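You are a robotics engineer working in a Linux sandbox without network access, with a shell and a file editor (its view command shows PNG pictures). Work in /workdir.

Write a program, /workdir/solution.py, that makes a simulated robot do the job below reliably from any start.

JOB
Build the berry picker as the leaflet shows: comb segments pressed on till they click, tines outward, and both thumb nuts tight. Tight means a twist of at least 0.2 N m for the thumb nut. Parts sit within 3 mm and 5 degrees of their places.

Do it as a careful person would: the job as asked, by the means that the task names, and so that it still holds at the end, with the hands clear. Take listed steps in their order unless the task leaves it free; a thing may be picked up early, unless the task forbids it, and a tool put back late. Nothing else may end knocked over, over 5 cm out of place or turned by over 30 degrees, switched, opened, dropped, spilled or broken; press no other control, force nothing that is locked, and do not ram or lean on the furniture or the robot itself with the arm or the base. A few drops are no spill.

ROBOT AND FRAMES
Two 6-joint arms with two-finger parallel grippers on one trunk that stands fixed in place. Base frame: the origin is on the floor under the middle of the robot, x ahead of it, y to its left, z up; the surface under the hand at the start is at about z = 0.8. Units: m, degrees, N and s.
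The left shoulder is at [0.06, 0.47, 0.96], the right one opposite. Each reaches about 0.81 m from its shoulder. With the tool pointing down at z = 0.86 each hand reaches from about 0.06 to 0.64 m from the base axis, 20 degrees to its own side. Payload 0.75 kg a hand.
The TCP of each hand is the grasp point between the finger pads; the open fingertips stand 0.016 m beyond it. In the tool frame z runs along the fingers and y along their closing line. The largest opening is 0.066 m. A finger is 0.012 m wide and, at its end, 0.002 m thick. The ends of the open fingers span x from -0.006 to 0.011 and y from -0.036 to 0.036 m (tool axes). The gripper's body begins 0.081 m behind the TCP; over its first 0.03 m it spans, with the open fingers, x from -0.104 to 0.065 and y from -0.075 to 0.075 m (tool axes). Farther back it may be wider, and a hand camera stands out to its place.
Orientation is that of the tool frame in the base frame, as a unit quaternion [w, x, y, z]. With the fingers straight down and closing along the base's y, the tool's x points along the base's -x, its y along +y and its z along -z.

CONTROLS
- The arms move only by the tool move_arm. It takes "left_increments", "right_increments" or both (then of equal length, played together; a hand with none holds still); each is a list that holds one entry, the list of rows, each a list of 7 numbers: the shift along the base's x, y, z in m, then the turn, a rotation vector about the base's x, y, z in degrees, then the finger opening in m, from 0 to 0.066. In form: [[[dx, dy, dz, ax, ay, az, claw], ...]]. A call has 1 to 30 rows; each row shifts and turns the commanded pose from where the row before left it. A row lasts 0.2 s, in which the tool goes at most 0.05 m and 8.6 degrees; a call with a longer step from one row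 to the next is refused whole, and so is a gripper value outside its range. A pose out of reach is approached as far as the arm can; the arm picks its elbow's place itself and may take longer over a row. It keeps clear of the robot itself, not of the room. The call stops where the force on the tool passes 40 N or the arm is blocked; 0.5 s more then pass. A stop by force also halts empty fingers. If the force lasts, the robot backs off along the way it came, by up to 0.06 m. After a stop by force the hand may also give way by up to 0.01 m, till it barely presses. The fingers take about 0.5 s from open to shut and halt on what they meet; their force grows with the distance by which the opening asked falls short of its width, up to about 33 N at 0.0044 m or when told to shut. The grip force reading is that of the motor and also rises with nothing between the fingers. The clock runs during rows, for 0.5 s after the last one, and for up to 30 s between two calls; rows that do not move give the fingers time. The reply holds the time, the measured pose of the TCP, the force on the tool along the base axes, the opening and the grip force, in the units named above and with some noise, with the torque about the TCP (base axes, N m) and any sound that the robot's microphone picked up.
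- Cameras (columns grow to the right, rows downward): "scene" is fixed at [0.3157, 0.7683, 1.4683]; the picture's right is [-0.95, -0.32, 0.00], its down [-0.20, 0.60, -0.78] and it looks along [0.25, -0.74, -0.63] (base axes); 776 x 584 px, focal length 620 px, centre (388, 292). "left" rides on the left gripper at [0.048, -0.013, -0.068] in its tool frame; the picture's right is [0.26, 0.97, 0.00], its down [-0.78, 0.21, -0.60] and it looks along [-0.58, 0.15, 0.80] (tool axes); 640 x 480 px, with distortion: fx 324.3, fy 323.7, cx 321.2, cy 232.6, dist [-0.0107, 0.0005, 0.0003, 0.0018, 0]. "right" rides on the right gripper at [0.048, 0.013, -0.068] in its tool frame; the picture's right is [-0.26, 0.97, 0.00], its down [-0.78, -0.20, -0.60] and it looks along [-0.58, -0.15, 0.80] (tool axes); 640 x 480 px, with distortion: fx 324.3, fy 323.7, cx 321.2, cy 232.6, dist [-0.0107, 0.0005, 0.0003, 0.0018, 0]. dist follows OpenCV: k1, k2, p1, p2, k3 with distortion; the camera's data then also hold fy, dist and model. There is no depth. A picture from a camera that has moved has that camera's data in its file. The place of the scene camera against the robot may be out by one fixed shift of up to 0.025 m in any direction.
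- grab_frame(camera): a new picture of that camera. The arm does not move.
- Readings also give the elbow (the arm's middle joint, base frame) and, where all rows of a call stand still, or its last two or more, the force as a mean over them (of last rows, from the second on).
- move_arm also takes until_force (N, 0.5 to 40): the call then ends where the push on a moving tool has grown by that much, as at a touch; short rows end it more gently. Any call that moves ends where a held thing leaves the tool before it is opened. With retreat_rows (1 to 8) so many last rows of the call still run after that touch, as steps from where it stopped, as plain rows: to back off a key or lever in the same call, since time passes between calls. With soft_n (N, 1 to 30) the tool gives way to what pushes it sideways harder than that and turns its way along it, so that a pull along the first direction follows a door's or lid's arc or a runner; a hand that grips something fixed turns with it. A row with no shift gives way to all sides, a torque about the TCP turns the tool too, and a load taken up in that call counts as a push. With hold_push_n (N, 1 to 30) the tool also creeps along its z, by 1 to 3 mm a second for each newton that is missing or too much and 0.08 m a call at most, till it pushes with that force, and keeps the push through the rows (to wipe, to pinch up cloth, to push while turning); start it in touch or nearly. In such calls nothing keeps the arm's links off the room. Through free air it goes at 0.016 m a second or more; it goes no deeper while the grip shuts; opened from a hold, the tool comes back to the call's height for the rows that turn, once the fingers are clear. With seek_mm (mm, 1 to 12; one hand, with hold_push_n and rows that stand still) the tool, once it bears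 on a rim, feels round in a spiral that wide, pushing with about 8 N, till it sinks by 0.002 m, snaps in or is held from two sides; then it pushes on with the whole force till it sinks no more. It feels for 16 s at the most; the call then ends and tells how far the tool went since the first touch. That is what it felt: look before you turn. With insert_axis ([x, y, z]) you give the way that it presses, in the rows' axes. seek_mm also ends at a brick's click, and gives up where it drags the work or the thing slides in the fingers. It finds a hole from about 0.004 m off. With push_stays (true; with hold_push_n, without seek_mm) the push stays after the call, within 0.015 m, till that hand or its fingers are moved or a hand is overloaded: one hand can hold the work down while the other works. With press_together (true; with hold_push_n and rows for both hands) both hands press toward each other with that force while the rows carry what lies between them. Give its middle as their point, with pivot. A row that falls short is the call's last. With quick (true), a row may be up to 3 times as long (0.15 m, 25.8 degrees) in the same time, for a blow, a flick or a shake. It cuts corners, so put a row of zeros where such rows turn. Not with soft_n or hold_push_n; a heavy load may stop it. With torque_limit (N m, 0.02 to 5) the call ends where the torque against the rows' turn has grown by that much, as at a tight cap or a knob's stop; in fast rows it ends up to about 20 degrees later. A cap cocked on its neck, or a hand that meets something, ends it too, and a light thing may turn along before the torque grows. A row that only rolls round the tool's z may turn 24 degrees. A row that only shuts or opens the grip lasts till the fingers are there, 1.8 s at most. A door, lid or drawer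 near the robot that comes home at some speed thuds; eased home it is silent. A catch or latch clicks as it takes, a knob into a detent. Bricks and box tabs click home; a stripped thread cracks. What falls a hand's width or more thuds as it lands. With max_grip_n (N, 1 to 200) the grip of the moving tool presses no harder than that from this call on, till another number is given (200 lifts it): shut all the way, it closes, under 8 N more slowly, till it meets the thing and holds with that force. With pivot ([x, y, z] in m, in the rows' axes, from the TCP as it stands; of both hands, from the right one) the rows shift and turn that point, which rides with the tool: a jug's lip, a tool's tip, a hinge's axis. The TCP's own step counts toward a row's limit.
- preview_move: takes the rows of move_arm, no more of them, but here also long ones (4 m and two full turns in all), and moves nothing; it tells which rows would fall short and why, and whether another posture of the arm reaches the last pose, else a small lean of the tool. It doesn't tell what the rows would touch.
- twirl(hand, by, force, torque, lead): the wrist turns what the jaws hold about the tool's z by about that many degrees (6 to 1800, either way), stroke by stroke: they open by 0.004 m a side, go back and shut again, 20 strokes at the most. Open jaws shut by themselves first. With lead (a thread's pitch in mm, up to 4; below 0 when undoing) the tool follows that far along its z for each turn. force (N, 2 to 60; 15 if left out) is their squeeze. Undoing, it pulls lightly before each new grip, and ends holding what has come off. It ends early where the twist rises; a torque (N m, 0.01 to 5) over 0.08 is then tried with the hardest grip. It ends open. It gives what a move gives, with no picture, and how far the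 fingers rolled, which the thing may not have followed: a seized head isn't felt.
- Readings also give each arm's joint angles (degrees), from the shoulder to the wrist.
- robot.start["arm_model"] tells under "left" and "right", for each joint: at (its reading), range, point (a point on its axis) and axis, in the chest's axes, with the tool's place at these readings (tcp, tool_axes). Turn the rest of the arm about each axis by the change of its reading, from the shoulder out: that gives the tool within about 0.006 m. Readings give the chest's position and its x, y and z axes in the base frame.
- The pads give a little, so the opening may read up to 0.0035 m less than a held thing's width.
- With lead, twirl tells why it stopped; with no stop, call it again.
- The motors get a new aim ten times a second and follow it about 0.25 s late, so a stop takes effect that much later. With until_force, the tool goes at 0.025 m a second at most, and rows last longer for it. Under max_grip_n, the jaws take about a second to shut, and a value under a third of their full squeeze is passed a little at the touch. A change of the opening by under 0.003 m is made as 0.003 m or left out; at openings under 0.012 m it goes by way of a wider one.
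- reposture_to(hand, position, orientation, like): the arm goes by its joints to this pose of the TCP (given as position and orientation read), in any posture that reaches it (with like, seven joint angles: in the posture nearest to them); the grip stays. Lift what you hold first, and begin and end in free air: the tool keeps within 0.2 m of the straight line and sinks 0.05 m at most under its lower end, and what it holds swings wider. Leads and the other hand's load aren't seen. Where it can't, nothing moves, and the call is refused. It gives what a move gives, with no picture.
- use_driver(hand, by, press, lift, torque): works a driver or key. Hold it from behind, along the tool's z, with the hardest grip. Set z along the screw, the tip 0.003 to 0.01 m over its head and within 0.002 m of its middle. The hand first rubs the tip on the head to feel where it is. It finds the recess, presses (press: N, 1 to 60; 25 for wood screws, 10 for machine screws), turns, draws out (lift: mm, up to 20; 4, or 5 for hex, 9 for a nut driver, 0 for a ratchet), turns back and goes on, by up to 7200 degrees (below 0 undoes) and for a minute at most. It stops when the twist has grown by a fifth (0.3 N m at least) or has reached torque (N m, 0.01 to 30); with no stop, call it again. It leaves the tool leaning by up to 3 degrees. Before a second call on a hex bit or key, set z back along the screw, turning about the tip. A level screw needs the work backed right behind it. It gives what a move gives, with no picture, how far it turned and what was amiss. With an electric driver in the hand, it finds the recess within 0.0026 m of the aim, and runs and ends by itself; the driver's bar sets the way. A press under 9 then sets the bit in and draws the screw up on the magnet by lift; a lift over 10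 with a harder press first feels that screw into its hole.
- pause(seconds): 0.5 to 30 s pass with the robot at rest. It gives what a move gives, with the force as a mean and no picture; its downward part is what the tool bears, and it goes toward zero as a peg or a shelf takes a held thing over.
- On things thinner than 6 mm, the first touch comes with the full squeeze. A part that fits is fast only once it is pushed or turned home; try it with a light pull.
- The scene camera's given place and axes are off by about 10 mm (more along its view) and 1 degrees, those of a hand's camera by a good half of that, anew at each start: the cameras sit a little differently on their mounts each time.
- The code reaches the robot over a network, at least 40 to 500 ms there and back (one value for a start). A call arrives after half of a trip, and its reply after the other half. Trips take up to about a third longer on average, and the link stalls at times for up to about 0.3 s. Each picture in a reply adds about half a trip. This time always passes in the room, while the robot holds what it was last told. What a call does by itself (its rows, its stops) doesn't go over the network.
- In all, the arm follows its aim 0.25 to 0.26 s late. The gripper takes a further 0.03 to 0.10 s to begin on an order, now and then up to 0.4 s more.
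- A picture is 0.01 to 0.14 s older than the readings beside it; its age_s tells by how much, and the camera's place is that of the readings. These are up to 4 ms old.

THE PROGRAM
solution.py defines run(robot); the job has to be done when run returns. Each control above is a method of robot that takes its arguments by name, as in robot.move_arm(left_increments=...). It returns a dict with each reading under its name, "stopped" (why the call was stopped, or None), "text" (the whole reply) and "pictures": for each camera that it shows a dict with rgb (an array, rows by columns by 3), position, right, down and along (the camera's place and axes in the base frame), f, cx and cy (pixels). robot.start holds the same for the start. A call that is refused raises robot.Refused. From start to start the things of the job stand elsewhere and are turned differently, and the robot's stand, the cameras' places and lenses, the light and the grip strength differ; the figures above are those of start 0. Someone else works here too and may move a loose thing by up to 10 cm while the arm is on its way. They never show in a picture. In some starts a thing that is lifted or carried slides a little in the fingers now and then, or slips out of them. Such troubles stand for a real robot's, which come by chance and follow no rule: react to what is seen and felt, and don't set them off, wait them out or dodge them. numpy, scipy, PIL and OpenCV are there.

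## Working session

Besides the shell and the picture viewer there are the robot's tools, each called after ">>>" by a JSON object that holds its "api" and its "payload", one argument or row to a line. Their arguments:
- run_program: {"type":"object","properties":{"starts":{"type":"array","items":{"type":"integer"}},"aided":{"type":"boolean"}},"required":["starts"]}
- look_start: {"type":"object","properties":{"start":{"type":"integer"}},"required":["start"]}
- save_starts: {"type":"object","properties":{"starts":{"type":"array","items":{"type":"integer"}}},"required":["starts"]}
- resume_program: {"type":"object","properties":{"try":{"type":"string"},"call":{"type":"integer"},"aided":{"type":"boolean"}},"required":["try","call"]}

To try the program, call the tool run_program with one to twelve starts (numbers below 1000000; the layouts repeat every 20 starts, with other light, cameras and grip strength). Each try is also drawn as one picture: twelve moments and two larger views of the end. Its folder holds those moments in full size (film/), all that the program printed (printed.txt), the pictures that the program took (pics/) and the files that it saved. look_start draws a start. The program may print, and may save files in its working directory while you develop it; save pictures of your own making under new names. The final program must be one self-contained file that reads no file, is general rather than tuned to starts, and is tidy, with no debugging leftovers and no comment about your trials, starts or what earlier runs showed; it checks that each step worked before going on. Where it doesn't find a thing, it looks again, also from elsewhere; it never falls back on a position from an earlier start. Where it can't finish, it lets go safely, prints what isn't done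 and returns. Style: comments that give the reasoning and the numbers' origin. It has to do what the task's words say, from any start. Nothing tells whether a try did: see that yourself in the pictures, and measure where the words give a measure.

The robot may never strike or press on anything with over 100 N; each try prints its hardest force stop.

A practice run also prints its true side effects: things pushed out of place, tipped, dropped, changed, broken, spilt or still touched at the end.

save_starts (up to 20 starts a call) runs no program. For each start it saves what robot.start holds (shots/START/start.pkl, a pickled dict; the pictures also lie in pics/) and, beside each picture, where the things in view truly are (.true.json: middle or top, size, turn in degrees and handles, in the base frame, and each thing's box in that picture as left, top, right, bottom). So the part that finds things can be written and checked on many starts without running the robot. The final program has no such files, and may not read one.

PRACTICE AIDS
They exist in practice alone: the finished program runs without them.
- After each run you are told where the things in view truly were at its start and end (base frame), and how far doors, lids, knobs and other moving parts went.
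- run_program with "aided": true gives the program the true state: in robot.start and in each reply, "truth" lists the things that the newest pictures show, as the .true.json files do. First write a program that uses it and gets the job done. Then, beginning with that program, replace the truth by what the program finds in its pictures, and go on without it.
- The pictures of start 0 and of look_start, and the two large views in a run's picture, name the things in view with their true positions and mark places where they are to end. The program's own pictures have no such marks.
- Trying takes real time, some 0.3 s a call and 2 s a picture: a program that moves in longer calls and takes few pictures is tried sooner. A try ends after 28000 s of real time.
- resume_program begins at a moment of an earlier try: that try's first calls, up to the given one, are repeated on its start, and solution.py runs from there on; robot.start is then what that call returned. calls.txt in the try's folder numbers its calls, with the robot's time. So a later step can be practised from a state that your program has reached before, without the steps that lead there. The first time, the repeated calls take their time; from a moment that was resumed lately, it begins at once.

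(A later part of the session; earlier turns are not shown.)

>>> {"api": "run_program", "payload": {
  "starts": [3013,3015,3027,3028,3029,3030,3031,3032,3033,3034,3035,3036]
}}

```text
start 3013: the program ran to its end; ended at 1890 s after 950 calls; force stops 0; side effects: none; picture: runs/050_start3013/film.png
truly, at the start (base frame, m): clamp bar middle [0.419, -0.245, 0.829], turned 93.0 degrees; picker side middle [0.505, 0.335, 0.852], turned -90.0 degrees; picker side middle [0.505, 0.275, 0.852], turned -90.0 degrees; picker back middle [0.555, -0.195, 0.852], turned -90.0 degrees; berry gate middle [0.505, -0.195, 0.847], turned -90.0 degrees; handle plate middle [0.335, -0.225, 0.84], turned -90.0 degrees; comb segment middle [0.303, 0.401, 0.824], turned -3.0 degrees; comb segment middle [0.485, 0.149, 0.824], turned 85.0 degrees; comb segment middle [0.39, 0.316, 0.824], turned -159.0 degrees; comb segment middle [0.287, 0.266, 0.824], turned -104.0 degrees; comb segment middle [0.34, 0.198, 0.824], turned -73.0 degrees; comb segment middle [0.267, 0.109, 0.824], turned 22.0 degrees; thumb nut middle [0.324, 0.136, 0.823], turned 174.0 degrees; thumb nut middle [0.284, -0.081, 0.823], turned -110.0 degrees; picker floor middle [0.425, 0.055, 0.862], turned -90.0 degrees; picker work board middle [0.445, 0.055, 0.807], turned -90.0 degrees
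truly, at the end (base frame, m): clamp bar middle [0.353, 0.014, 0.839], turned 94.0 degrees; picker side middle [0.411, -0.044, 0.856], turned -86.0 degrees; picker side middle [0.402, 0.079, 0.856], turned -86.0 degrees; berry gate middle [0.377, 0.014, 0.86], turned 94.0 degrees; handle plate middle [0.418, 0.018, 0.912], turned 94.0 degrees; comb segment middle [0.317, -0.034, 0.834], turned -86.0 degrees; comb segment middle [0.316, -0.016, 0.834], turned -86.0 degrees; comb segment middle [0.312, 0.038, 0.834], turned -86.0 degrees; comb segment middle [0.313, 0.02, 0.834], turned -86.0 degrees; comb segment middle [0.315, 0.002, 0.834], turned -86.0 degrees; comb segment middle [0.311, 0.056, 0.834], turned -86.0 degrees; thumb nut middle [0.414, 0.08, 0.903], turned 148.0 degrees; thumb nut middle [0.422, -0.043, 0.903], turned -126.0 degrees; grow bag rim middle [0.429, 0.636, 0.993]; side wall block middle [0.515, 0.307, 0.824], turned 1.0 degrees; open grow bag middle [0.429, 0.636, 0.876], turned -90.0 degrees
In its place: comb segment
In its place: comb segment
In its place: comb segment
In its place: comb segment
In its place: comb segment
In its place: comb segment
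In its place: clamp bar
In its place: side
Trying again: the side does not go on
In its place: side
In its place: back
In its place: gate
In its place: handle plate
In its place: thumb nut
The thumb nut is tight, at about 0.33 N m.
In its place: thumb nut
The thumb nut is tight, at about 0.33 N m.
The gate hangs 1.1 mm off the middle.
The berry picker is built.

start 3015: the program ran to its end; ended at 1519 s after 877 calls; force stops 1, the hardest at 40 N; side effects: none; picture: runs/050_start3015/film.png
truly, at the start (base frame, m): clamp bar middle [0.515, -0.061, 0.829], turned 10.0 degrees; picker side middle [0.555, 0.335, 0.852], turned -90.0 degrees; picker side middle [0.555, 0.275, 0.852], turned -90.0 degrees; picker back middle [0.605, -0.195, 0.852], turned -90.0 degrees; berry gate middle [0.555, -0.195, 0.847], turned -90.0 degrees; handle plate middle [0.385, -0.225, 0.84], turned -90.0 degrees; comb segment middle [0.412, 0.358, 0.824], turned 81.0 degrees; comb segment middle [0.298, 0.081, 0.824], turned -4.0 degrees; comb segment middle [0.549, 0.398, 0.824], turned 84.0 degrees; comb segment middle [0.394, 0.263, 0.824], turned -90.0 degrees; comb segment middle [0.326, 0.194, 0.824], turned -52.0 degrees; comb segment middle [0.522, 0.194, 0.824], turned 135.0 degrees; thumb nut middle [0.392, -0.119, 0.823], turned 35.0 degrees; thumb nut middle [0.378, -0.043, 0.823], turned 155.0 degrees; picker floor middle [0.475, 0.055, 0.862], turned -90.0 degrees; picker work board middle [0.495, 0.055, 0.807], turned -90.0 degrees
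truly, at the end (base frame, m): clamp bar middle [0.373, 0.014, 0.839], turned 84.0 degrees; picker side middle [0.433, 0.068, 0.856], turned -95.0 degrees; picker side middle [0.421, -0.054, 0.856], turned -94.0 degrees; berry gate middle [0.397, 0.011, 0.86], turned -96.0 degrees; handle plate middle [0.438, 0.007, 0.912], turned 85.0 degrees; comb segment middle [0.332, -0.009, 0.834], turned -96.0 degrees; comb segment middle [0.339, 0.062, 0.834], turned -96.0 degrees; comb segment middle [0.33, -0.027, 0.834], turned -96.0 degrees; comb segment middle [0.334, 0.009, 0.834], turned -96.0 degrees; comb segment middle [0.338, 0.044, 0.834], turned -96.0 degrees; comb segment middle [0.336, 0.026, 0.834], turned -96.0 degrees; thumb nut middle [0.445, 0.068, 0.903], turned -38.0 degrees; thumb nut middle [0.432, -0.054, 0.903], turned -112.0 degrees; grow bag rim middle [0.479, 0.636, 0.993]
In its place: comb segment
In its place: comb segment
In its place: comb segment
In its place: comb segment
In its place: comb segment
In its place: comb segment
In its place: clamp bar
In its place: side
In its place: side
In its place: back
In its place: gate
In its place: handle plate
In its place: thumb nut
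The thumb nut is tight, at about 0.38 N m.
In its place: thumb nut
The thumb nut is tight, at about 0.37 N m.
The gate hangs 0.7 mm off the middle.
The berry picker is built.

start 3027: the program ran to its end; ended at 1368 s after 799 calls; force stops 0; side effects: none; picture: runs/050_start3027/film.png
truly, at the start (base frame, m): clamp bar middle [0.444, -0.353, 0.822], turned -105.0 degrees; picker side middle [0.505, 0.285, 0.852], turned -90.0 degrees; picker side middle [0.505, 0.225, 0.852], turned -90.0 degrees; picker back middle [0.555, -0.245, 0.852], turned -90.0 degrees; berry gate middle [0.505, -0.245, 0.847], turned -90.0 degrees; handle plate middle [0.336, -0.295, 0.84], turned 88.0 degrees; comb segment middle [0.38, 0.375, 0.824], turned -113.0 degrees; comb segment middle [0.302, 0.319, 0.824], turned 87.0 degrees; comb segment middle [0.393, 0.252, 0.824], turned 21.0 degrees; comb segment middle [0.477, 0.137, 0.824], turned 48.0 degrees; comb segment middle [0.289, 0.205, 0.824], turned -78.0 degrees; comb segment middle [0.31, 0.114, 0.824], turned -146.0 degrees; thumb nut middle [0.337, -0.187, 0.823], turned 14.0 degrees; thumb nut middle [0.258, 0.012, 0.823], turned -91.0 degrees; picker floor middle [0.425, 0.005, 0.862], turned -90.0 degrees; picker work board middle [0.445, 0.005, 0.807], turned -90.0 degrees
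truly, at the end (base frame, m): clamp bar middle [0.362, 0.01, 0.839], turned 86.0 degrees; picker side middle [0.412, -0.056, 0.856], turned -94.0 degrees; picker side middle [0.421, 0.067, 0.856], turned -93.0 degrees; berry gate middle [0.387, 0.007, 0.86], turned 86.0 degrees; handle plate middle [0.427, 0.005, 0.912], turned -94.0 degrees; comb segment middle [0.321, -0.032, 0.834], turned -94.0 degrees; comb segment middle [0.322, -0.014, 0.834], turned -94.0 degrees; comb segment middle [0.327, 0.057, 0.834], turned -94.0 degrees; comb segment middle [0.324, 0.022, 0.834], turned -94.0 degrees; comb segment middle [0.326, 0.039, 0.834], turned -94.0 degrees; comb segment middle [0.323, 0.004, 0.834], turned -94.0 degrees; thumb nut middle [0.423, -0.056, 0.903], turned -66.0 degrees; thumb nut middle [0.432, 0.066, 0.903], turned -144.0 degrees; grow bag rim middle [0.429, 0.586, 0.993]; open grow bag middle [0.429, 0.586, 0.876], turned -90.0 degrees; side wall block middle [0.515, 0.255, 0.824], turned 0.0 degrees
In its place: comb segment
In its place: comb segment
In its place: comb segment
In its place: comb segment
Trying again: the comb segment is not where it was
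In its place: comb segment
In its place: comb segment
In its place: clamp bar
In its place: side
In its place: side
In its place: back
In its place: gate
In its place: handle plate
In its place: thumb nut
The thumb nut is tight, at about 0.32 N m.
In its place: thumb nut
The thumb nut is tight, at about 0.33 N m.
The gate hangs 0.9 mm off the middle.
The berry picker is built.

start 3028: the program ran to its end; ended at 1387 s after 853 calls; force stops 0; side effects: none; picture: runs/050_start3028/film.png
truly, at the start (base frame, m): clamp bar middle [0.425, -0.362, 0.829], turned 78.0 degrees; picker side middle [0.505, 0.235, 0.852], turned -90.0 degrees; picker side middle [0.505, 0.175, 0.852], turned -90.0 degrees; picker back middle [0.555, -0.295, 0.852], turned -90.0 degrees; berry gate middle [0.505, -0.295, 0.847], turned -90.0 degrees; handle plate middle [0.321, -0.363, 0.84], turned -85.0 degrees; comb segment middle [0.344, 0.307, 0.824], turned -90.0 degrees; comb segment middle [0.344, 0.259, 0.824], turned -90.0 degrees; comb segment middle [0.292, 0.044, 0.824], turned 84.0 degrees; comb segment middle [0.302, 0.155, 0.824], turned 130.0 degrees; comb segment middle [0.458, 0.112, 0.824], turned 89.0 degrees; comb segment middle [0.44, 0.07, 0.824], turned -88.0 degrees; thumb nut middle [0.346, -0.217, 0.823], turned -59.0 degrees; thumb nut middle [0.259, -0.199, 0.823], turned 73.0 degrees; picker floor middle [0.425, -0.045, 0.862], turned -90.0 degrees; picker work board middle [0.445, -0.045, 0.807], turned -90.0 degrees
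truly, at the end (base frame, m): clamp bar middle [0.371, -0.045, 0.839], turned -87.0 degrees; picker side middle [0.423, 0.018, 0.856], turned -86.0 degrees; picker side middle [0.428, -0.104, 0.856], turned -87.0 degrees; berry gate middle [0.396, -0.043, 0.86], turned 92.0 degrees; handle plate middle [0.436, -0.042, 0.912], turned 93.0 degrees; comb segment middle [0.335, -0.093, 0.834], turned -87.0 degrees; comb segment middle [0.334, -0.075, 0.834], turned -87.0 degrees; comb segment middle [0.331, -0.021, 0.834], turned -87.0 degrees; comb segment middle [0.331, -0.003, 0.834], turned -87.0 degrees; comb segment middle [0.332, -0.039, 0.834], turned -87.0 degrees; comb segment middle [0.333, -0.057, 0.834], turned -87.0 degrees; thumb nut middle [0.44, -0.104, 0.903], turned -78.0 degrees; thumb nut middle [0.434, 0.019, 0.903], turned 112.0 degrees; grow bag rim middle [0.429, 0.536, 0.993]; open grow bag middle [0.429, 0.536, 0.876], turned -90.0 degrees; back wall block middle [0.528, -0.295, 0.824], turned -90.0 degrees
In its place: comb segment
In its place: comb segment
In its place: comb segment
In its place: comb segment
In its place: comb segment
In its place: comb segment
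In its place: clamp bar
In its place: side
In its place: side
In its place: back
In its place: gate
In its place: handle plate
Trying again: the thumb nut is not where it was
In its place: thumb nut
The thumb nut is tight, at about 0.34 N m.
In its place: thumb nut
The thumb nut is tight, at about 0.36 N m.
The gate hangs 1.1 mm off the middle.
The berry picker is built.

start 3029: the program ran to its end; ended at 1416 s after 860 calls; force stops 0; side effects: none; picture: runs/050_start3029/film.png
truly, at the start (base frame, m): clamp bar middle [0.443, -0.29, 0.829], turned 81.0 degrees; picker side middle [0.505, 0.235, 0.852], turned -90.0 degrees; picker side middle [0.505, 0.175, 0.852], turned -90.0 degrees; picker back middle [0.555, -0.295, 0.852], turned -90.0 degrees; berry gate middle [0.505, -0.295, 0.847], turned -90.0 degrees; handle plate middle [0.335, -0.325, 0.84], turned -90.0 degrees; comb segment middle [0.267, 0.287, 0.824], turned 178.0 degrees; comb segment middle [0.421, 0.321, 0.824], turned -121.0 degrees; comb segment middle [0.362, 0.205, 0.824], turned -76.0 degrees; comb segment middle [0.252, -0.027, 0.824], turned 169.0 degrees; comb segment middle [0.252, 0.138, 0.824], turned 165.0 degrees; comb segment middle [0.345, 0.067, 0.824], turned -90.0 degrees; thumb nut middle [0.26, -0.224, 0.823], turned -99.0 degrees; thumb nut middle [0.282, -0.152, 0.823], turned 84.0 degrees; picker floor middle [0.425, -0.045, 0.862], turned -90.0 degrees; picker work board middle [0.445, -0.045, 0.807], turned -90.0 degrees
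truly, at the end (base frame, m): clamp bar middle [0.376, -0.037, 0.839], turned -84.0 degrees; picker side middle [0.436, -0.093, 0.856], turned -85.0 degrees; picker side middle [0.424, 0.029, 0.856], turned -84.0 degrees; handle plate middle [0.441, -0.031, 0.912], turned 96.0 degrees; comb segment middle [0.34, -0.068, 0.834], turned -84.0 degrees; comb segment middle [0.342, -0.086, 0.834], turned -84.0 degrees; comb segment middle [0.338, -0.05, 0.834], turned -84.0 degrees; comb segment middle [0.335, -0.014, 0.834], turned -84.0 degrees; comb segment middle [0.333, 0.004, 0.834], turned -84.0 degrees; comb segment middle [0.337, -0.032, 0.834], turned -84.0 degrees; thumb nut middle [0.447, -0.092, 0.903], turned -19.0 degrees; thumb nut middle [0.435, 0.03, 0.903], turned 128.0 degrees; grow bag rim middle [0.429, 0.536, 0.993]; open grow bag middle [0.429, 0.536, 0.876], turned -90.0 degrees; back wall block middle [0.528, -0.295, 0.824], turned -90.0 degrees; side wall block middle [0.515, 0.205, 0.824], turned 0.0 degrees
In its place: comb segment
In its place: comb segment
In its place: comb segment
In its place: comb segment
In its place: comb segment
In its place: comb segment
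In its place: clamp bar
In its place: side
In its place: side
In its place: back
In its place: gate
In its place: handle plate
In its place: thumb nut
Trying again: the floor has turned with the nut
The thumb nut is tight, at about 0.36 N m.
In its place: thumb nut
The thumb nut is tight, at about 0.35 N m.
The gate hangs 1.3 mm off the middle.
The berry picker is built.

start 3030: the program ran to its end; ended at 1777 s after 882 calls; force stops 0; side effects: none; picture: runs/050_start3030/film.png
truly, at the start (base frame, m): clamp bar middle [0.485, -0.265, 0.829], turned -90.0 degrees; picker side middle [0.555, 0.285, 0.852], turned -90.0 degrees; picker side middle [0.555, 0.225, 0.852], turned -90.0 degrees; picker back middle [0.605, -0.245, 0.852], turned -90.0 degrees; berry gate middle [0.555, -0.245, 0.847], turned -90.0 degrees; handle plate middle [0.363, -0.366, 0.84], turned 165.0 degrees; comb segment middle [0.392, 0.26, 0.824], turned -70.0 degrees; comb segment middle [0.395, 0.309, 0.824], turned -90.0 degrees; comb segment middle [0.331, 0.065, 0.824], turned -72.0 degrees; comb segment middle [0.395, 0.213, 0.824], turned -90.0 degrees; comb segment middle [0.499, -0.095, 0.824], turned -77.0 degrees; comb segment middle [0.48, 0.148, 0.824], turned -4.0 degrees; thumb nut middle [0.312, -0.195, 0.823], turned 60.0 degrees; thumb nut middle [0.375, -0.02, 0.823], turned 140.0 degrees; back wall block middle [0.58, -0.245, 0.824], turned -90.0 degrees; picker floor middle [0.475, 0.005, 0.862], turned -90.0 degrees
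truly, at the end (base frame, m): clamp bar middle [0.407, 0.001, 0.839], turned -87.0 degrees; picker side middle [0.464, -0.059, 0.856], turned -87.0 degrees; picker side middle [0.458, 0.064, 0.856], turned -87.0 degrees; berry gate middle [0.431, 0.001, 0.86], turned -88.0 degrees; handle plate middle [0.473, 0.003, 0.912], turned -87.0 degrees; comb segment middle [0.368, 0.007, 0.834], turned -87.0 degrees; comb segment middle [0.369, -0.011, 0.834], turned -87.0 degrees; comb segment middle [0.366, 0.043, 0.834], turned -87.0 degrees; comb segment middle [0.367, 0.025, 0.834], turned -87.0 degrees; comb segment middle [0.37, -0.029, 0.834], turned -87.0 degrees; comb segment middle [0.371, -0.047, 0.834], turned -87.0 degrees; thumb nut middle [0.47, 0.065, 0.903], turned -58.0 degrees; thumb nut middle [0.476, -0.058, 0.903], turned 114.0 degrees; grow bag rim middle [0.479, 0.586, 0.993]; open grow bag middle [0.479, 0.586, 0.876], turned -90.0 degrees
In its place: comb segment
In its place: comb segment
In its place: comb segment
In its place: comb segment
In its place: comb segment
In its place: comb segment
In its place: clamp bar
In its place: side
In its place: side
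In its place: back
In its place: gate
In its place: handle plate
In its place: thumb nut
The thumb nut is tight, at about 0.34 N m.
In its place: thumb nut
The thumb nut is tight, at about 0.41 N m.
The gate hangs 0.3 mm off the middle.
The berry picker is built.

start 3031: the program ran to its end; ended at 1627 s after 909 calls; force stops 0; side effects: none; picture: runs/050_start3031/film.png
truly, at the start (base frame, m): clamp bar middle [0.435, -0.315, 0.829], turned -90.0 degrees; picker side middle [0.505, 0.235, 0.852], turned -90.0 degrees; picker side middle [0.505, 0.175, 0.852], turned -90.0 degrees; picker back middle [0.555, -0.295, 0.852], turned -90.0 degrees; berry gate middle [0.505, -0.295, 0.847], turned -90.0 degrees; handle plate middle [0.33, -0.341, 0.84], turned -117.0 degrees; comb segment middle [0.283, 0.298, 0.824], turned 12.0 degrees; comb segment middle [0.497, 0.313, 0.824], turned 102.0 degrees; comb segment middle [0.365, 0.266, 0.824], turned 107.0 degrees; comb segment middle [0.345, 0.163, 0.824], turned -90.0 degrees; comb segment middle [0.282, -0.067, 0.824], turned 79.0 degrees; comb segment middle [0.345, 0.067, 0.824], turned -90.0 degrees; thumb nut middle [0.326, 0.012, 0.823], turned 11.0 degrees; thumb nut middle [0.379, 0.11, 0.823], turned 166.0 degrees; picker floor middle [0.425, -0.045, 0.862], turned -90.0 degrees; picker work board middle [0.445, -0.045, 0.807], turned -90.0 degrees
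truly, at the end (base frame, m): clamp bar middle [0.369, -0.036, 0.839], turned -93.0 degrees; picker side middle [0.425, 0.024, 0.856], turned -93.0 degrees; picker side middle [0.419, -0.099, 0.856], turned -93.0 degrees; berry gate middle [0.393, -0.037, 0.86], turned 87.0 degrees; handle plate middle [0.433, -0.038, 0.912], turned 87.0 degrees; comb segment middle [0.328, -0.078, 0.834], turned -93.0 degrees; comb segment middle [0.33, -0.025, 0.834], turned -93.0 degrees; comb segment middle [0.331, -0.007, 0.834], turned -93.0 degrees; comb segment middle [0.329, -0.06, 0.834], turned -93.0 degrees; comb segment middle [0.332, 0.011, 0.834], turned -93.0 degrees; comb segment middle [0.33, -0.042, 0.834], turned -93.0 degrees; thumb nut middle [0.431, -0.1, 0.903], turned -129.0 degrees; thumb nut middle [0.437, 0.023, 0.903], turned -113.0 degrees; grow bag rim middle [0.429, 0.536, 0.993]; open grow bag middle [0.429, 0.536, 0.876], turned -90.0 degrees; back wall block middle [0.528, -0.295, 0.824], turned -90.0 degrees
In its place: comb segment
In its place: comb segment
In its place: comb segment
In its place: comb segment
In its place: comb segment
In its place: comb segment
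In its place: clamp bar
In its place: side
In its place: side
In its place: back
In its place: gate
In its place: handle plate
In its place: thumb nut
Trying again: the floor is not where it was
The thumb nut is tight, at about 0.42 N m.
Trying again: the thumb nut has slipped out of the fingers
In its place: thumb nut
The thumb nut is tight, at about 0.34 N m.
The gate hangs 0.2 mm off the middle.
The berry picker is built.

start 3032: the program ran to its end; ended at 1431 s after 851 calls; force stops 0; side effects: none; picture: runs/050_start3032/film.png
truly, at the start (base frame, m): clamp bar middle [0.477, -0.217, 0.829], turned -77.0 degrees; picker side middle [0.555, 0.235, 0.852], turned -90.0 degrees; picker side middle [0.555, 0.175, 0.852], turned -90.0 degrees; picker back middle [0.605, -0.295, 0.852], turned -90.0 degrees; berry gate middle [0.555, -0.295, 0.847], turned -90.0 degrees; handle plate middle [0.419, -0.421, 0.84], turned -50.0 degrees; comb segment middle [0.542, 0.323, 0.824], turned 115.0 degrees; comb segment middle [0.395, 0.259, 0.824], turned -90.0 degrees; comb segment middle [0.395, 0.211, 0.824], turned -90.0 degrees; comb segment middle [0.343, 0.154, 0.824], turned -60.0 degrees; comb segment middle [0.454, 0.124, 0.824], turned -99.0 degrees; comb segment middle [0.395, 0.067, 0.824], turned -90.0 degrees; thumb nut middle [0.329, -0.139, 0.823], turned -128.0 degrees; thumb nut middle [0.361, -0.013, 0.823], turned 78.0 degrees; picker floor middle [0.475, -0.045, 0.862], turned -90.0 degrees; picker work board middle [0.495, -0.045, 0.807], turned -90.0 degrees
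truly, at the end (base frame, m): clamp bar middle [0.395, -0.032, 0.839], turned -86.0 degrees; picker side middle [0.445, 0.033, 0.856], turned -86.0 degrees; picker side middle [0.453, -0.09, 0.856], turned -86.0 degrees; handle plate middle [0.46, -0.028, 0.912], turned 94.0 degrees; comb segment middle [0.357, -0.044, 0.834], turned -86.0 degrees; comb segment middle [0.359, -0.08, 0.834], turned -86.0 degrees; comb segment middle [0.355, -0.008, 0.834], turned -86.0 degrees; comb segment middle [0.356, -0.026, 0.834], turned -86.0 degrees; comb segment middle [0.358, -0.062, 0.834], turned -86.0 degrees; comb segment middle [0.353, 0.01, 0.834], turned -86.0 degrees; thumb nut middle [0.456, 0.033, 0.903], turned -75.0 degrees; thumb nut middle [0.464, -0.089, 0.903], turned 169.0 degrees; grow bag rim middle [0.479, 0.536, 0.993]; open grow bag middle [0.479, 0.536, 0.876], turned -90.0 degrees
In its place: comb segment
In its place: comb segment
In its place: comb segment
In its place: comb segment
In its place: comb segment
In its place: comb segment
In its place: clamp bar
In its place: side
In its place: side
In its place: back
In its place: gate
In its place: handle plate
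In its place: thumb nut
The thumb nut is tight, at about 0.37 N m.
In its place: thumb nut
The thumb nut is tight, at about 0.34 N m.
The gate hangs 0.2 mm off the middle.
The berry picker is built.

start 3033: the program ran to its end; ended at 1806 s after 974 calls; force stops 0; side effects: none; picture: runs/050_start3033/film.png
truly, at the start (base frame, m): clamp bar middle [0.419, -0.245, 0.829], turned 93.0 degrees; picker side middle [0.505, 0.335, 0.852], turned -90.0 degrees; picker side middle [0.505, 0.275, 0.852], turned -90.0 degrees; picker back middle [0.555, -0.195, 0.852], turned -90.0 degrees; berry gate middle [0.505, -0.195, 0.847], turned -90.0 degrees; handle plate middle [0.335, -0.225, 0.84], turned -90.0 degrees; comb segment middle [0.303, 0.401, 0.824], turned -3.0 degrees; comb segment middle [0.485, 0.149, 0.824], turned 85.0 degrees; comb segment middle [0.39, 0.316, 0.824], turned -159.0 degrees; comb segment middle [0.287, 0.266, 0.824], turned -104.0 degrees; comb segment middle [0.34, 0.198, 0.824], turned -73.0 degrees; comb segment middle [0.267, 0.109, 0.824], turned 22.0 degrees; thumb nut middle [0.324, 0.136, 0.823], turned 174.0 degrees; thumb nut middle [0.284, -0.081, 0.823], turned -110.0 degrees; side wall block middle [0.515, 0.305, 0.824], turned 0.0 degrees; picker floor middle [0.425, 0.055, 0.862], turned -90.0 degrees
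truly, at the end (base frame, m): clamp bar middle [0.357, 0.022, 0.839], turned 90.0 degrees; picker side middle [0.411, 0.083, 0.856], turned -91.0 degrees; picker side middle [0.411, -0.039, 0.856], turned -90.0 degrees; berry gate middle [0.381, 0.023, 0.86], turned 90.0 degrees; handle plate middle [0.422, 0.021, 0.912], turned -91.0 degrees; comb segment middle [0.318, -0.023, 0.834], turned -90.0 degrees; comb segment middle [0.318, -0.005, 0.834], turned -90.0 degrees; comb segment middle [0.318, 0.049, 0.834], turned -90.0 degrees; comb segment middle [0.318, 0.013, 0.834], turned -90.0 degrees; comb segment middle [0.318, 0.031, 0.834], turned -90.0 degrees; comb segment middle [0.318, 0.067, 0.834], turned -90.0 degrees; thumb nut middle [0.422, 0.083, 0.903], turned 154.0 degrees; thumb nut middle [0.422, -0.04, 0.903], turned -95.0 degrees; grow bag rim middle [0.429, 0.636, 0.993]; side wall block middle [0.515, 0.306, 0.824], turned 0.0 degrees; open grow bag middle [0.429, 0.636, 0.876], turned -90.0 degrees
In its place: comb segment
Trying again: the comb segment is not where it was
In its place: comb segment
In its place: comb segment
In its place: comb segment
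In its place: comb segment
In its place: comb segment
Trying again: the clamp bar has slipped out of the fingers
Trying again: the clamp bar has slipped out of the fingers
In its place: clamp bar
In its place: side
In its place: side
In its place: back
Trying again: the gate is held up on its way in
In its place: gate
Trying again: the handle plate has slipped out of the fingers
In its place: handle plate
In its place: thumb nut
The thumb nut is tight, at about 0.32 N m.
In its place: thumb nut
The thumb nut is tight, at about 0.34 N m.
The gate hangs 0.9 mm off the middle.
The berry picker is built.

start 3034: the program ran to its end; ended at 1817 s after 899 calls; force stops 0; side effects: none; picture: runs/050_start3034/film.png
truly, at the start (base frame, m): clamp bar middle [0.472, -0.346, 0.829], turned -85.0 degrees; picker side middle [0.555, 0.135, 0.852], turned -90.0 degrees; picker side middle [0.555, 0.075, 0.852], turned -90.0 degrees; picker back middle [0.605, -0.395, 0.852], turned -90.0 degrees; berry gate middle [0.555, -0.395, 0.847], turned -90.0 degrees; handle plate middle [0.432, -0.523, 0.84], turned 173.0 degrees; comb segment middle [0.454, 0.22, 0.824], turned 125.0 degrees; comb segment middle [0.315, 0.119, 0.824], turned 1.0 degrees; comb segment middle [0.394, 0.111, 0.824], turned -90.0 degrees; comb segment middle [0.445, -0.052, 0.824], turned 91.0 degrees; comb segment middle [0.394, 0.015, 0.824], turned -90.0 degrees; comb segment middle [0.348, -0.171, 0.824], turned -8.0 degrees; thumb nut middle [0.3, -0.254, 0.823], turned -22.0 degrees; thumb nut middle [0.32, -0.385, 0.823], turned -74.0 degrees; picker floor middle [0.475, -0.145, 0.862], turned -90.0 degrees; picker work board middle [0.495, -0.145, 0.807],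 turned -90.0 degrees
truly, at the end (base frame, m): clamp bar middle [0.37, -0.089, 0.839], turned -92.0 degrees; picker side middle [0.423, -0.152, 0.856], turned -93.0 degrees; picker side middle [0.427, -0.029, 0.856], turned -92.0 degrees; berry gate middle [0.396, -0.09, 0.86], turned -92.0 degrees; handle plate middle [0.436, -0.092, 0.912], turned 88.0 degrees; comb segment middle [0.331, -0.133, 0.834], turned -92.0 degrees; comb segment middle [0.332, -0.097, 0.834], turned -92.0 degrees; comb segment middle [0.331, -0.115, 0.834], turned -92.0 degrees; comb segment middle [0.333, -0.061, 0.834], turned -92.0 degrees; comb segment middle [0.332, -0.079, 0.834], turned -92.0 degrees; comb segment middle [0.334, -0.043, 0.834], turned -92.0 degrees; thumb nut middle [0.438, -0.03, 0.903], turned 40.0 degrees; thumb nut middle [0.434, -0.153, 0.903], turned -43.0 degrees; grow bag rim middle [0.479, 0.436, 0.993]; open grow bag middle [0.479, 0.436, 0.876], turned -90.0 degrees; picker floor middle [0.425, -0.091, 0.862], turned -92.0 degrees
Trying again: the comb segment is not where it was
In its place: comb segment
In its place: comb segment
In its place: comb segment
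In its place: comb segment
In its place: comb segment
In its place: comb segment
In its place: clamp bar
In its place: side
In its place: side
In its place: back
In its place: gate
In its place: handle plate
In its place: thumb nut
The thumb nut is tight, at about 0.41 N m.
In its place: thumb nut
The thumb nut is tight, at about 0.44 N m.
The gate hangs 0.0 mm off the middle.
The berry picker is built.

start 3035: the program ran to its end; ended at 1599 s after 945 calls; force stops 0; side effects: none; picture: runs/050_start3035/film.png
truly, at the start (base frame, m): clamp bar middle [0.515, -0.061, 0.829], turned 10.0 degrees; picker side middle [0.555, 0.335, 0.852], turned -90.0 degrees; picker side middle [0.555, 0.275, 0.852], turned -90.0 degrees; picker back middle [0.605, -0.195, 0.852], turned -90.0 degrees; berry gate middle [0.555, -0.195, 0.847], turned -90.0 degrees; handle plate middle [0.385, -0.225, 0.84], turned -90.0 degrees; comb segment middle [0.412, 0.358, 0.824], turned 81.0 degrees; comb segment middle [0.298, 0.081, 0.824], turned -4.0 degrees; comb segment middle [0.549, 0.398, 0.824], turned 84.0 degrees; comb segment middle [0.395, 0.263, 0.824], turned -90.0 degrees; comb segment middle [0.326, 0.194, 0.824], turned -52.0 degrees; comb segment middle [0.522, 0.194, 0.824], turned 134.0 degrees; thumb nut middle [0.392, -0.119, 0.823], turned 35.0 degrees; thumb nut middle [0.378, -0.043, 0.823], turned 155.0 degrees; picker floor middle [0.475, 0.055, 0.862], turned -90.0 degrees; picker work board middle [0.495, 0.055, 0.807], turned -90.0 degrees
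truly, at the end (base frame, m): clamp bar middle [0.38, 0.009, 0.839], turned 87.0 degrees; picker side middle [0.437, 0.067, 0.856], turned -92.0 degrees; picker side middle [0.431, -0.055, 0.856], turned -94.0 degrees; berry gate middle [0.404, 0.005, 0.86], turned -93.0 degrees; handle plate middle [0.445, 0.006, 0.912], turned 87.0 degrees; comb segment middle [0.34, -0.016, 0.834], turned -93.0 degrees; comb segment middle [0.343, 0.056, 0.834], turned -93.0 degrees; comb segment middle [0.339, -0.034, 0.834], turned -93.0 degrees; comb segment middle [0.341, 0.002, 0.834], turned -93.0 degrees; comb segment middle [0.342, 0.038, 0.834], turned -93.0 degrees; comb segment middle [0.342, 0.02, 0.834], turned -93.0 degrees; thumb nut middle [0.448, 0.067, 0.903], turned -35.0 degrees; thumb nut middle [0.442, -0.056, 0.903], turned -118.0 degrees; grow bag rim middle [0.479, 0.636, 0.993]
In its place: comb segment
In its place: comb segment
In its place: comb segment
In its place: comb segment
In its place: comb segment
In its place: comb segment
In its place: clamp bar
In its place: side
In its place: side
In its place: back
In its place: gate
In its place: handle plate
In its place: thumb nut
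The thumb nut is tight, at about 0.38 N m.
In its place: thumb nut
Trying again: the floor has turned with the nut
The thumb nut is tight, at about 0.37 N m.
The gate hangs 0.6 mm off the middle.
The berry picker is built.

start 3036: the program ran to its end; ended at 1350 s after 839 calls; force stops 0; side effects: none; picture: runs/050_start3036/film.png
truly, at the start (base frame, m): clamp bar middle [0.358, -0.241, 0.829], turned -65.0 degrees; picker side middle [0.505, 0.235, 0.852], turned -90.0 degrees; picker side middle [0.505, 0.175, 0.852], turned -90.0 degrees; picker back middle [0.555, -0.295, 0.852], turned -90.0 degrees; berry gate middle [0.505, -0.295, 0.847], turned -90.0 degrees; handle plate middle [0.335, -0.42, 0.84], turned -76.0 degrees; comb segment middle [0.429, 0.321, 0.824], turned 78.0 degrees; comb segment middle [0.345, 0.259, 0.824], turned -90.0 degrees; comb segment middle [0.274, 0.159, 0.824], turned -167.0 degrees; comb segment middle [0.28, -0.067, 0.824], turned 28.0 degrees; comb segment middle [0.449, 0.091, 0.824], turned 33.0 degrees; comb segment middle [0.366, 0.115, 0.824], turned -1.0 degrees; thumb nut middle [0.268, 0.017, 0.823], turned 79.0 degrees; thumb nut middle [0.262, -0.173, 0.823], turned -46.0 degrees; picker floor middle [0.425, -0.045, 0.862], turned -90.0 degrees; picker work board middle [0.445, -0.045, 0.807], turned -90.0 degrees
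truly, at the end (base frame, m): clamp bar middle [0.373, -0.037, 0.839], turned -87.0 degrees; picker side middle [0.43, -0.095, 0.856], turned -87.0 degrees; picker side middle [0.423, 0.027, 0.856], turned -86.0 degrees; handle plate middle [0.437, -0.034, 0.912], turned 93.0 degrees; comb segment middle [0.336, -0.085, 0.834], turned -87.0 degrees; comb segment middle [0.335, -0.067, 0.834], turned -87.0 degrees; comb segment middle [0.333, -0.031, 0.834], turned -87.0 degrees; comb segment middle [0.331, 0.005, 0.834], turned -87.0 degrees; comb segment middle [0.334, -0.049, 0.834], turned -87.0 degrees; comb segment middle [0.332, -0.013, 0.834], turned -87.0 degrees; thumb nut middle [0.434, 0.028, 0.903], turned -12.0 degrees; grow bag rim middle [0.429, 0.536, 0.993]; open grow bag middle [0.429, 0.536, 0.876], turned -90.0 degrees; side wall block middle [0.515, 0.206, 0.824], turned 0.0 degrees; back wall block middle [0.529, -0.295, 0.824], turned -90.0 degrees
In its place: comb segment
In its place: comb segment
In its place: comb segment
In its place: comb segment
In its place: comb segment
Trying again: the comb segment is not where it was
In its place: comb segment
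In its place: clamp bar
In its place: side
In its place: side
In its place: back
In its place: gate
In its place: handle plate
In its place: thumb nut
The thumb nut is tight, at about 0.47 N m.
In its place: thumb nut
The thumb nut is tight, at about 0.34 N m.
The gate hangs 0.2 mm off the middle.
The berry picker is built.
```

```bash
cd /workdir; cat w/chk040.py | cut -c1-300 | tail -30; ls runs/050_start3036 runs/050_start3036/film; ls runs/050_start3036/pics | tail -8; grep -n -i "stop" runs/050_start3015/calls.txt | head; grep -n "SEATS = " -A10 src/c_zparts.py; cat w/pv.py
```

```text
1004:"371 -42 -91;423 -105 -92;427 18 -91;396 -41 88;436 -43 89;331 -87 -91;332 -51 -91;332 -69 -91;333 -15 -91;333 3 -91;332 -33 -91;438 18;435 -105",
1005:"384 -48 102;423 23 -78;449 -96 -78;407 -42 102;448 -34 -78;355 -100 -78;344 -48 -78;348 -65 -78;336 -12 -78;351 -83 -78;340 -30 -78;435 26;460 -95",
1008:"365 -34 -91;418 -97 -91;420 26 -91;389 -35 88;430 -36 89;325 -79 -91;326 -61 -91;327 -7 -91;327 11 -91;326 -25 -91;326 -43 -91;431 26;429 -97",
1010:"399 -4 -88;456 -62 -88;451 61 -87;424 -3 -88;464 0 -88;360 4 -88;361 -14 -88;358 40 -88;359 22 -88;361 -32 -88;362 -50 -88;462 61;467 -62",
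1011:"368 -30 -85;416 37 -85;426 -86 -86;392 -28 95;433 -23 95;333 -77 -85;330 -41 -85;327 -6 -85;332 -59 -85;325 12 -85;329 -23 -85;438 -85;428 38",
1013:"355 22 91;410 -38 -89;408 85 -88;379 21 91;421 24 91;317 -23 -89;317 13 -89;317 -5 -89;316 49 -89;316 31 -89;315 67 -89;419 85;422 -38",
1015:"389 29 -109;460 70 -109;421 -46 -110;412 19 -109;451 8 71;343 16 -109;367 84 -109;337 -1 -109;361 67 -109;349 33 -109;355 50 -109;471 66;431 -51",
1017:"386 -11 92;441 -71 -88;438 52 -88;409 -11 -89;451 -9 91;348 -39 -89;347 -3 -89;346 33 -89;348 -57 -89;347 -21 -89;346 15 -89;450 52;453 -71",
1019:"371 -42 -88;427 -101 -88;423 22 -88;395 -39 92;437 -39 -88;334 -88 -88;334 -70 -88;332 -34 -88;332 -16 -88;333 -52 -88;331 2 -88;435 22;439 -101"}
N=['bar','side','side','gate','lid']+['comb']*6+['nut']*2; tiles=[]
for s,t in D.items():
    R=[list(map(float,x.split())) for x in t.split(';')]; P=np.array([r[:2] for r in R])
    cy=np.argsort(np.argsort(P[5:11,1])); sg=lambda i,j:np.sign(P[i,1]-P[j,1])*61.5
    M=np.array([(-54,0),(0,sg(1,2)),(0,sg(2,1)),(-30,0),(11.5,0)]+[(-92.5,(k-2.5)*18) for k in cy]+[(11.5,sg(11,12)),(11.5,sg(12,11))])
    p,m=P[:,0]+1j*P[:,1],M[:,0]+1j*M[:,1]; k=np.arange(5,13)
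    r=((p[k]-p[k].mean())*np.conj(m[k]-m[k].mean())).sum(); r/=abs(r)
    e=(p-p[k].mean())/r+m[k].mean()-m; yaw=np.degrees(np.angle(r))
    ye=[abs((x[2]+90-yaw+90)%180-90) for x in R[:11]]
    print(s,'turn %.0f'%yaw,'gate %.1f %.1f'%(e[3].real,e[3].imag),'others max %.1f'%np.abs(np.delete(e,3)).max(),'yaw max %.1f'%max(ye))
    best=None
    for f in sorted(glob.glob(f'runs/040_start{s}/pics/*.json'),key=lambda f:int(f.split('/')[-1].split('_')[0])):
        if 'true' in f or 'scene' in f: continue
        j=json.load(open(f)); c=np.array(j['position'])*1000
        if 990<c[2]<1040 and 40<np.hypot(*(c[:2]-P[3]))<120:
            im=cv2.imread(f[:-5]+'.png'); a=im.astype(float)+12
            red=(a[...,2]/a[...,1]>1.7).mean(); ye=((a[...,1]/a[...,0]>2)).mean()
            if red>.04 and ye>.005: best=im; break
    tile=cv2.resize(best[:330,100:540],(330,248)) if best is not None else np.zeros((248,330,3),np.uint8)
    cv2.putText(tile,str(s),(4,18),0,.6,(255,255,255),2); tiles.append(tile)
cv2.imwrite('w/a.png',np.vstack([np.hstack(tiles[i:i+4]) for i in (0,4,8)]))
runs/050_start3036:
calls.txt
film
film.png
pics
printed.txt
solution.py

runs/050_start3036/film:
00_0s.png
01_42s.png
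02_115s.png
03_169s.png
04_239s.png
05_341s.png
06_425s.png
07_584s.png
08_803s.png
09_992s.png
10_1163s.png
11_1350s.png
878_right.json
878_right.png
880_right.json
880_right.png
889_right.json
889_right.png
891_right.json
891_right.png
156:SEATS = dict(comb=[(COMB_X, (2.5 - i) * COMB_PITCH, PLATE) for i in range(6)],
157-             bar=[(COMB_X, 0, PLATE)],
158-             side=[(0, ROD_Y, PLATE), (0, -ROD_Y, PLATE)],
159-             back=[(BACK_X, 0, PLATE)],
160-             gate=[(NOTCH_X, 0, PLATE + 53 + 3.9 - 48)],
161-             lid=[(ROD_X, 0, PLATE + WALL)],
162-             nut=[(ROD_X, ROD_Y, 2 * PLATE + WALL), (ROD_X, -ROD_Y, 2 * PLATE + WALL)])
163-# The way in, from where a part clears its neighbours: x and z from its seat, and a turn about z.
164-# The back and the gate have little play between the sides, so they go in askew and are squared in there.
165-WAYS_IN = dict(comb=[(0, 27, 0)], bar=[(0, 32, 0)], side=[(0, 102, 0)], lid=[(0, 40, 0)], nut=[(0, 31, 0)],
166-               back=[(-22, 74, 28), (-22, 42, 28), (-22, 38, 0), (0, 34, 0)],
# montage of a run's pictures by call numbers: pv.py RUN first last [cols] [maxz]
import sys,glob,json,cv2,numpy as np
run,a,b=sys.argv[1],int(sys.argv[2]),int(sys.argv[3]); n=int(sys.argv[4]) if len(sys.argv)>4 else 5; mz=float(sys.argv[5]) if len(sys.argv)>5 else 9
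calls=[int(l.split()[0]) for l in open(run+'/calls.txt') if 'grab_frame' in l]
fs=sorted([f for f in glob.glob(run+'/pics/*.json') if '/000_' not in f and 'true' not in f],key=lambda f:int(f.split('/')[-1].split('_')[0]))
print(len(calls),len(fs)); T=[]; w=1600//n
for c,f in zip(calls,fs):
    j=json.load(open(f))
    if a<=c<=b and j['position'][2]<mz:
        im=cv2.resize(cv2.imread(f[:-5]+'.png'),(w,w*3//4),interpolation=cv2.INTER_AREA)
        cv2.putText(im,'%d %s %s'%(c,f.split('/')[-1][:-5],np.round(np.array(j['position'])*1000).astype(int)),(3,14),0,.45,(0,255,255),1,cv2.LINE_AA); T.append(im)
while len(T)%n: T.append(T[0]*0)
cv2.imwrite('/workdir/w/a.png',np.vstack([np.hstack(T[i:i+n]) for i in range(0,len(T),n)]))
```

View /workdir/runs/050_start3036/film.png

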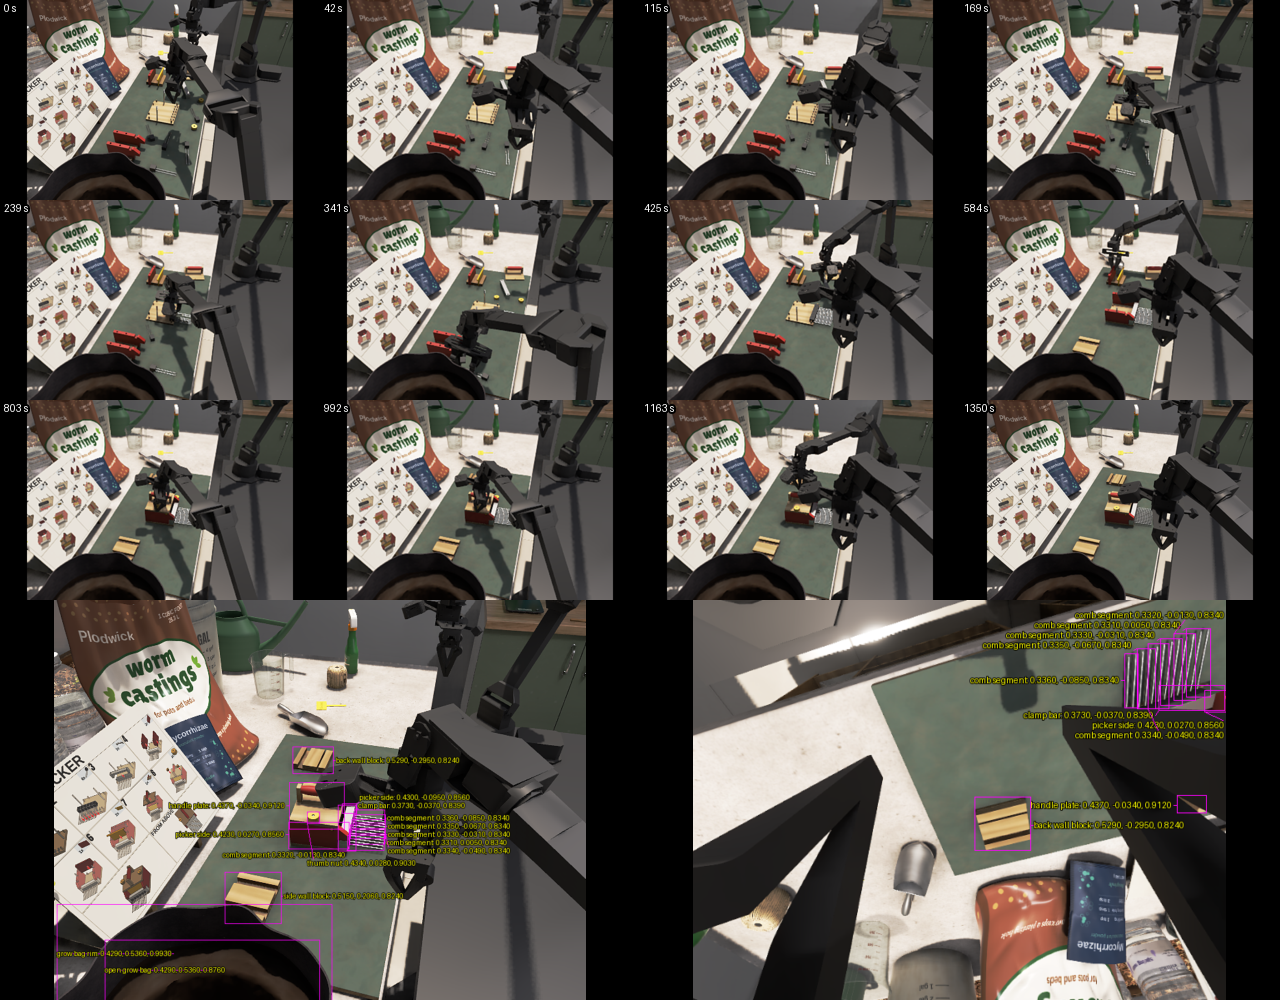

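```bash
cd /workdir; cat > w/chk050.py <<'EOF'
import numpy as np,glob,json,cv2
D={3013:"353 14 94;411 -44 -86;402 79 -86;377 14 94;418 18 94;317 -34 -86;316 -16 -86;312 38 -86;313 20 -86;315 2 -86;311 56 -86;414 80;422 -43",
3015:"373 14 84;433 68 -95;421 -54 -94;397 11 -96;438 7 85;332 -9 -96;339 62 -96;330 -27 -96;334 9 -96;338 44 -96;336 26 -96;445 68;432 -54",
3027:"362 10 86;412 -56 -94;421 67 -93;387 7 86;427 5 -94;321 -32 -94;322 -14 -94;327 57 -94;324 22 -94;326 39 -94;323 4 -94;423 -56;432 66",
3028:"371 -45 -87;423 18 -86;428 -104 -87;396 -43 92;436 -42 93;335 -93 -87;334 -75 -87;331 -21 -87;331 -3 -87;332 -39 -87;333 -57 -87;440 -104;434 19",
3029:"376 -37 -84;436 -93 -85;424 29 -84;nan nan nan;441 -31 96;340 -68 -84;342 -86 -84;338 -50 -84;335 -14 -84;333 4 -84;337 -32 -84;447 -92;435 30",
3030:"407 1 -87;464 -59 -87;458 64 -87;431 1 -88;473 3 -87;368 7 -87;369 -11 -87;366 43 -87;367 25 -87;370 -29 -87;371 -47 -87;470 65;476 -58",
3031:"369 -36 -93;425 24 -93;419 -99 -93;393 -37 87;433 -38 87;328 -78 -93;330 -25 -93;331 -7 -93;329 -60 -93;332 11 -93;330 -42 -93;431 -100;437 23",
3032:"395 -32 -86;445 33 -86;453 -90 -86;nan nan nan;460 -28 94;357 -44 -86;359 -80 -86;355 -8 -86;356 -26 -86;358 -62 -86;353 10 -86;456 33;464 -89",
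3033:"357 22 90;411 83 -91;411 -39 -90;381 23 90;422 21 -91;318 -23 -90;318 -5 -90;318 49 -90;318 13 -90;318 31 -90;318 67 -90;422 83;422 -40",
3034:"370 -89 -92;423 -152 -93;427 -29 -92;396 -90 -92;436 -92 88;331 -133 -92;332 -97 -92;331 -115 -92;333 -61 -92;332 -79 -92;334 -43 -92;438 -30;434 -153",
3035:"380 9 87;437 67 -92;431 -55 -94;404 5 -93;445 6 87;340 -16 -93;343 56 -93;339 -34 -93;341 2 -93;342 38 -93;342 20 -93;448 67;442 -56",
3036:"373 -37 -87;430 -95 -87;423 27 -86;nan nan nan;437 -34 93;336 -85 -87;335 -67 -87;333 -31 -87;331 5 -87;334 -49 -87;332 -13 -87;434 28;nan nan"}
tiles=[]
for s,t in D.items():
    R=[list(map(float,x.split())) for x in t.split(';')]; P=np.array([r[:2] for r in R])
    cy=np.argsort(np.argsort(P[5:11,1])); sg=lambda i:np.sign(P[i,1]-P[4,1])*61.5
    M=np.array([(-54,0),(0,sg(1)),(0,sg(2)),(-30,0),(11.5,0)]+[(-92.5,(k-2.5)*18) for k in cy]+[(11.5,sg(11)),(11.5,sg(12))])
    p,m=P[:,0]+1j*P[:,1],M[:,0]+1j*M[:,1]; k=np.array([i for i in range(5,13) if np.isfinite(p[i])])
    r=((p[k]-p[k].mean())*np.conj(m[k]-m[k].mean())).sum(); r/=abs(r)
    e=(p-p[k].mean())/r+m[k].mean()-m; yaw=np.degrees(np.angle(r))
    ye=[abs((x[2]+90-yaw+90)%180-90) for x in R[:11]]
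    print(s,'turn %.0f'%yaw,'gate %.1f %.1f'%(e[3].real,e[3].imag),'others max %.1f'%np.nanmax(np.abs(np.delete(e,3))),'yaw max %.1f'%np.nanmax(ye))
    f=sorted([f for f in glob.glob(f'runs/050_start{s}/pics/*.png') if 'scene' not in f],key=lambda f:int(f.split('/')[-1].split('_')[0]))[-1]
    tile=cv2.resize(cv2.imread(f)[:330,100:540],(330,248),interpolation=cv2.INTER_AREA)
    cv2.putText(tile,str(s),(4,18),0,.6,(255,255,255),2); tiles.append(tile)
cv2.imwrite('w/a.png',np.vstack([np.hstack(tiles[i:i+4]) for i in (0,4,8)]))
EOF
python w/chk050.py; cat runs/050_start3015/printed.txt | head -5; awk '{ $1="";$2="";$3=""; print }' runs/050_start3015/calls.txt | sort | uniq -c
```

```text
3013 turn 4 gate 0.5 -1.5 others max 0.6 yaw max 0.0
3015 turn -6 gate -0.0 -0.1 others max 1.2 yaw max 1.9
3027 turn -4 gate 0.9 -1.0 others max 0.7 yaw max 1.2
3028 turn 3 gate 0.9 1.7 others max 1.0 yaw max 1.1
3029 turn 6 gate nan nan others max 0.6 yaw max 0.5
3030 turn 3 gate -0.1 -0.3 others max 1.0 yaw max 1.0
3031 turn -3 gate 0.6 -0.5 others max 1.0 yaw max 0.3
3032 turn 4 gate nan nan others max 0.7 yaw max 0.2
3033 turn -0 gate 0.5 1.2 others max 1.0 yaw max 0.8
3034 turn -2 gate 1.4 0.1 others max 0.7 yaw max 1.1
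3035 turn -3 gate 0.6 -2.8 others max 0.8 yaw max 1.1
3036 turn 3 gate nan nan others max 1.2 yaw max 0.6
In its place: comb segment
In its place: comb segment
In its place: comb segment
In its place: comb segment
In its place: comb segment
    188    grab_frame
    525    move_arm
    164    reposture_to
```

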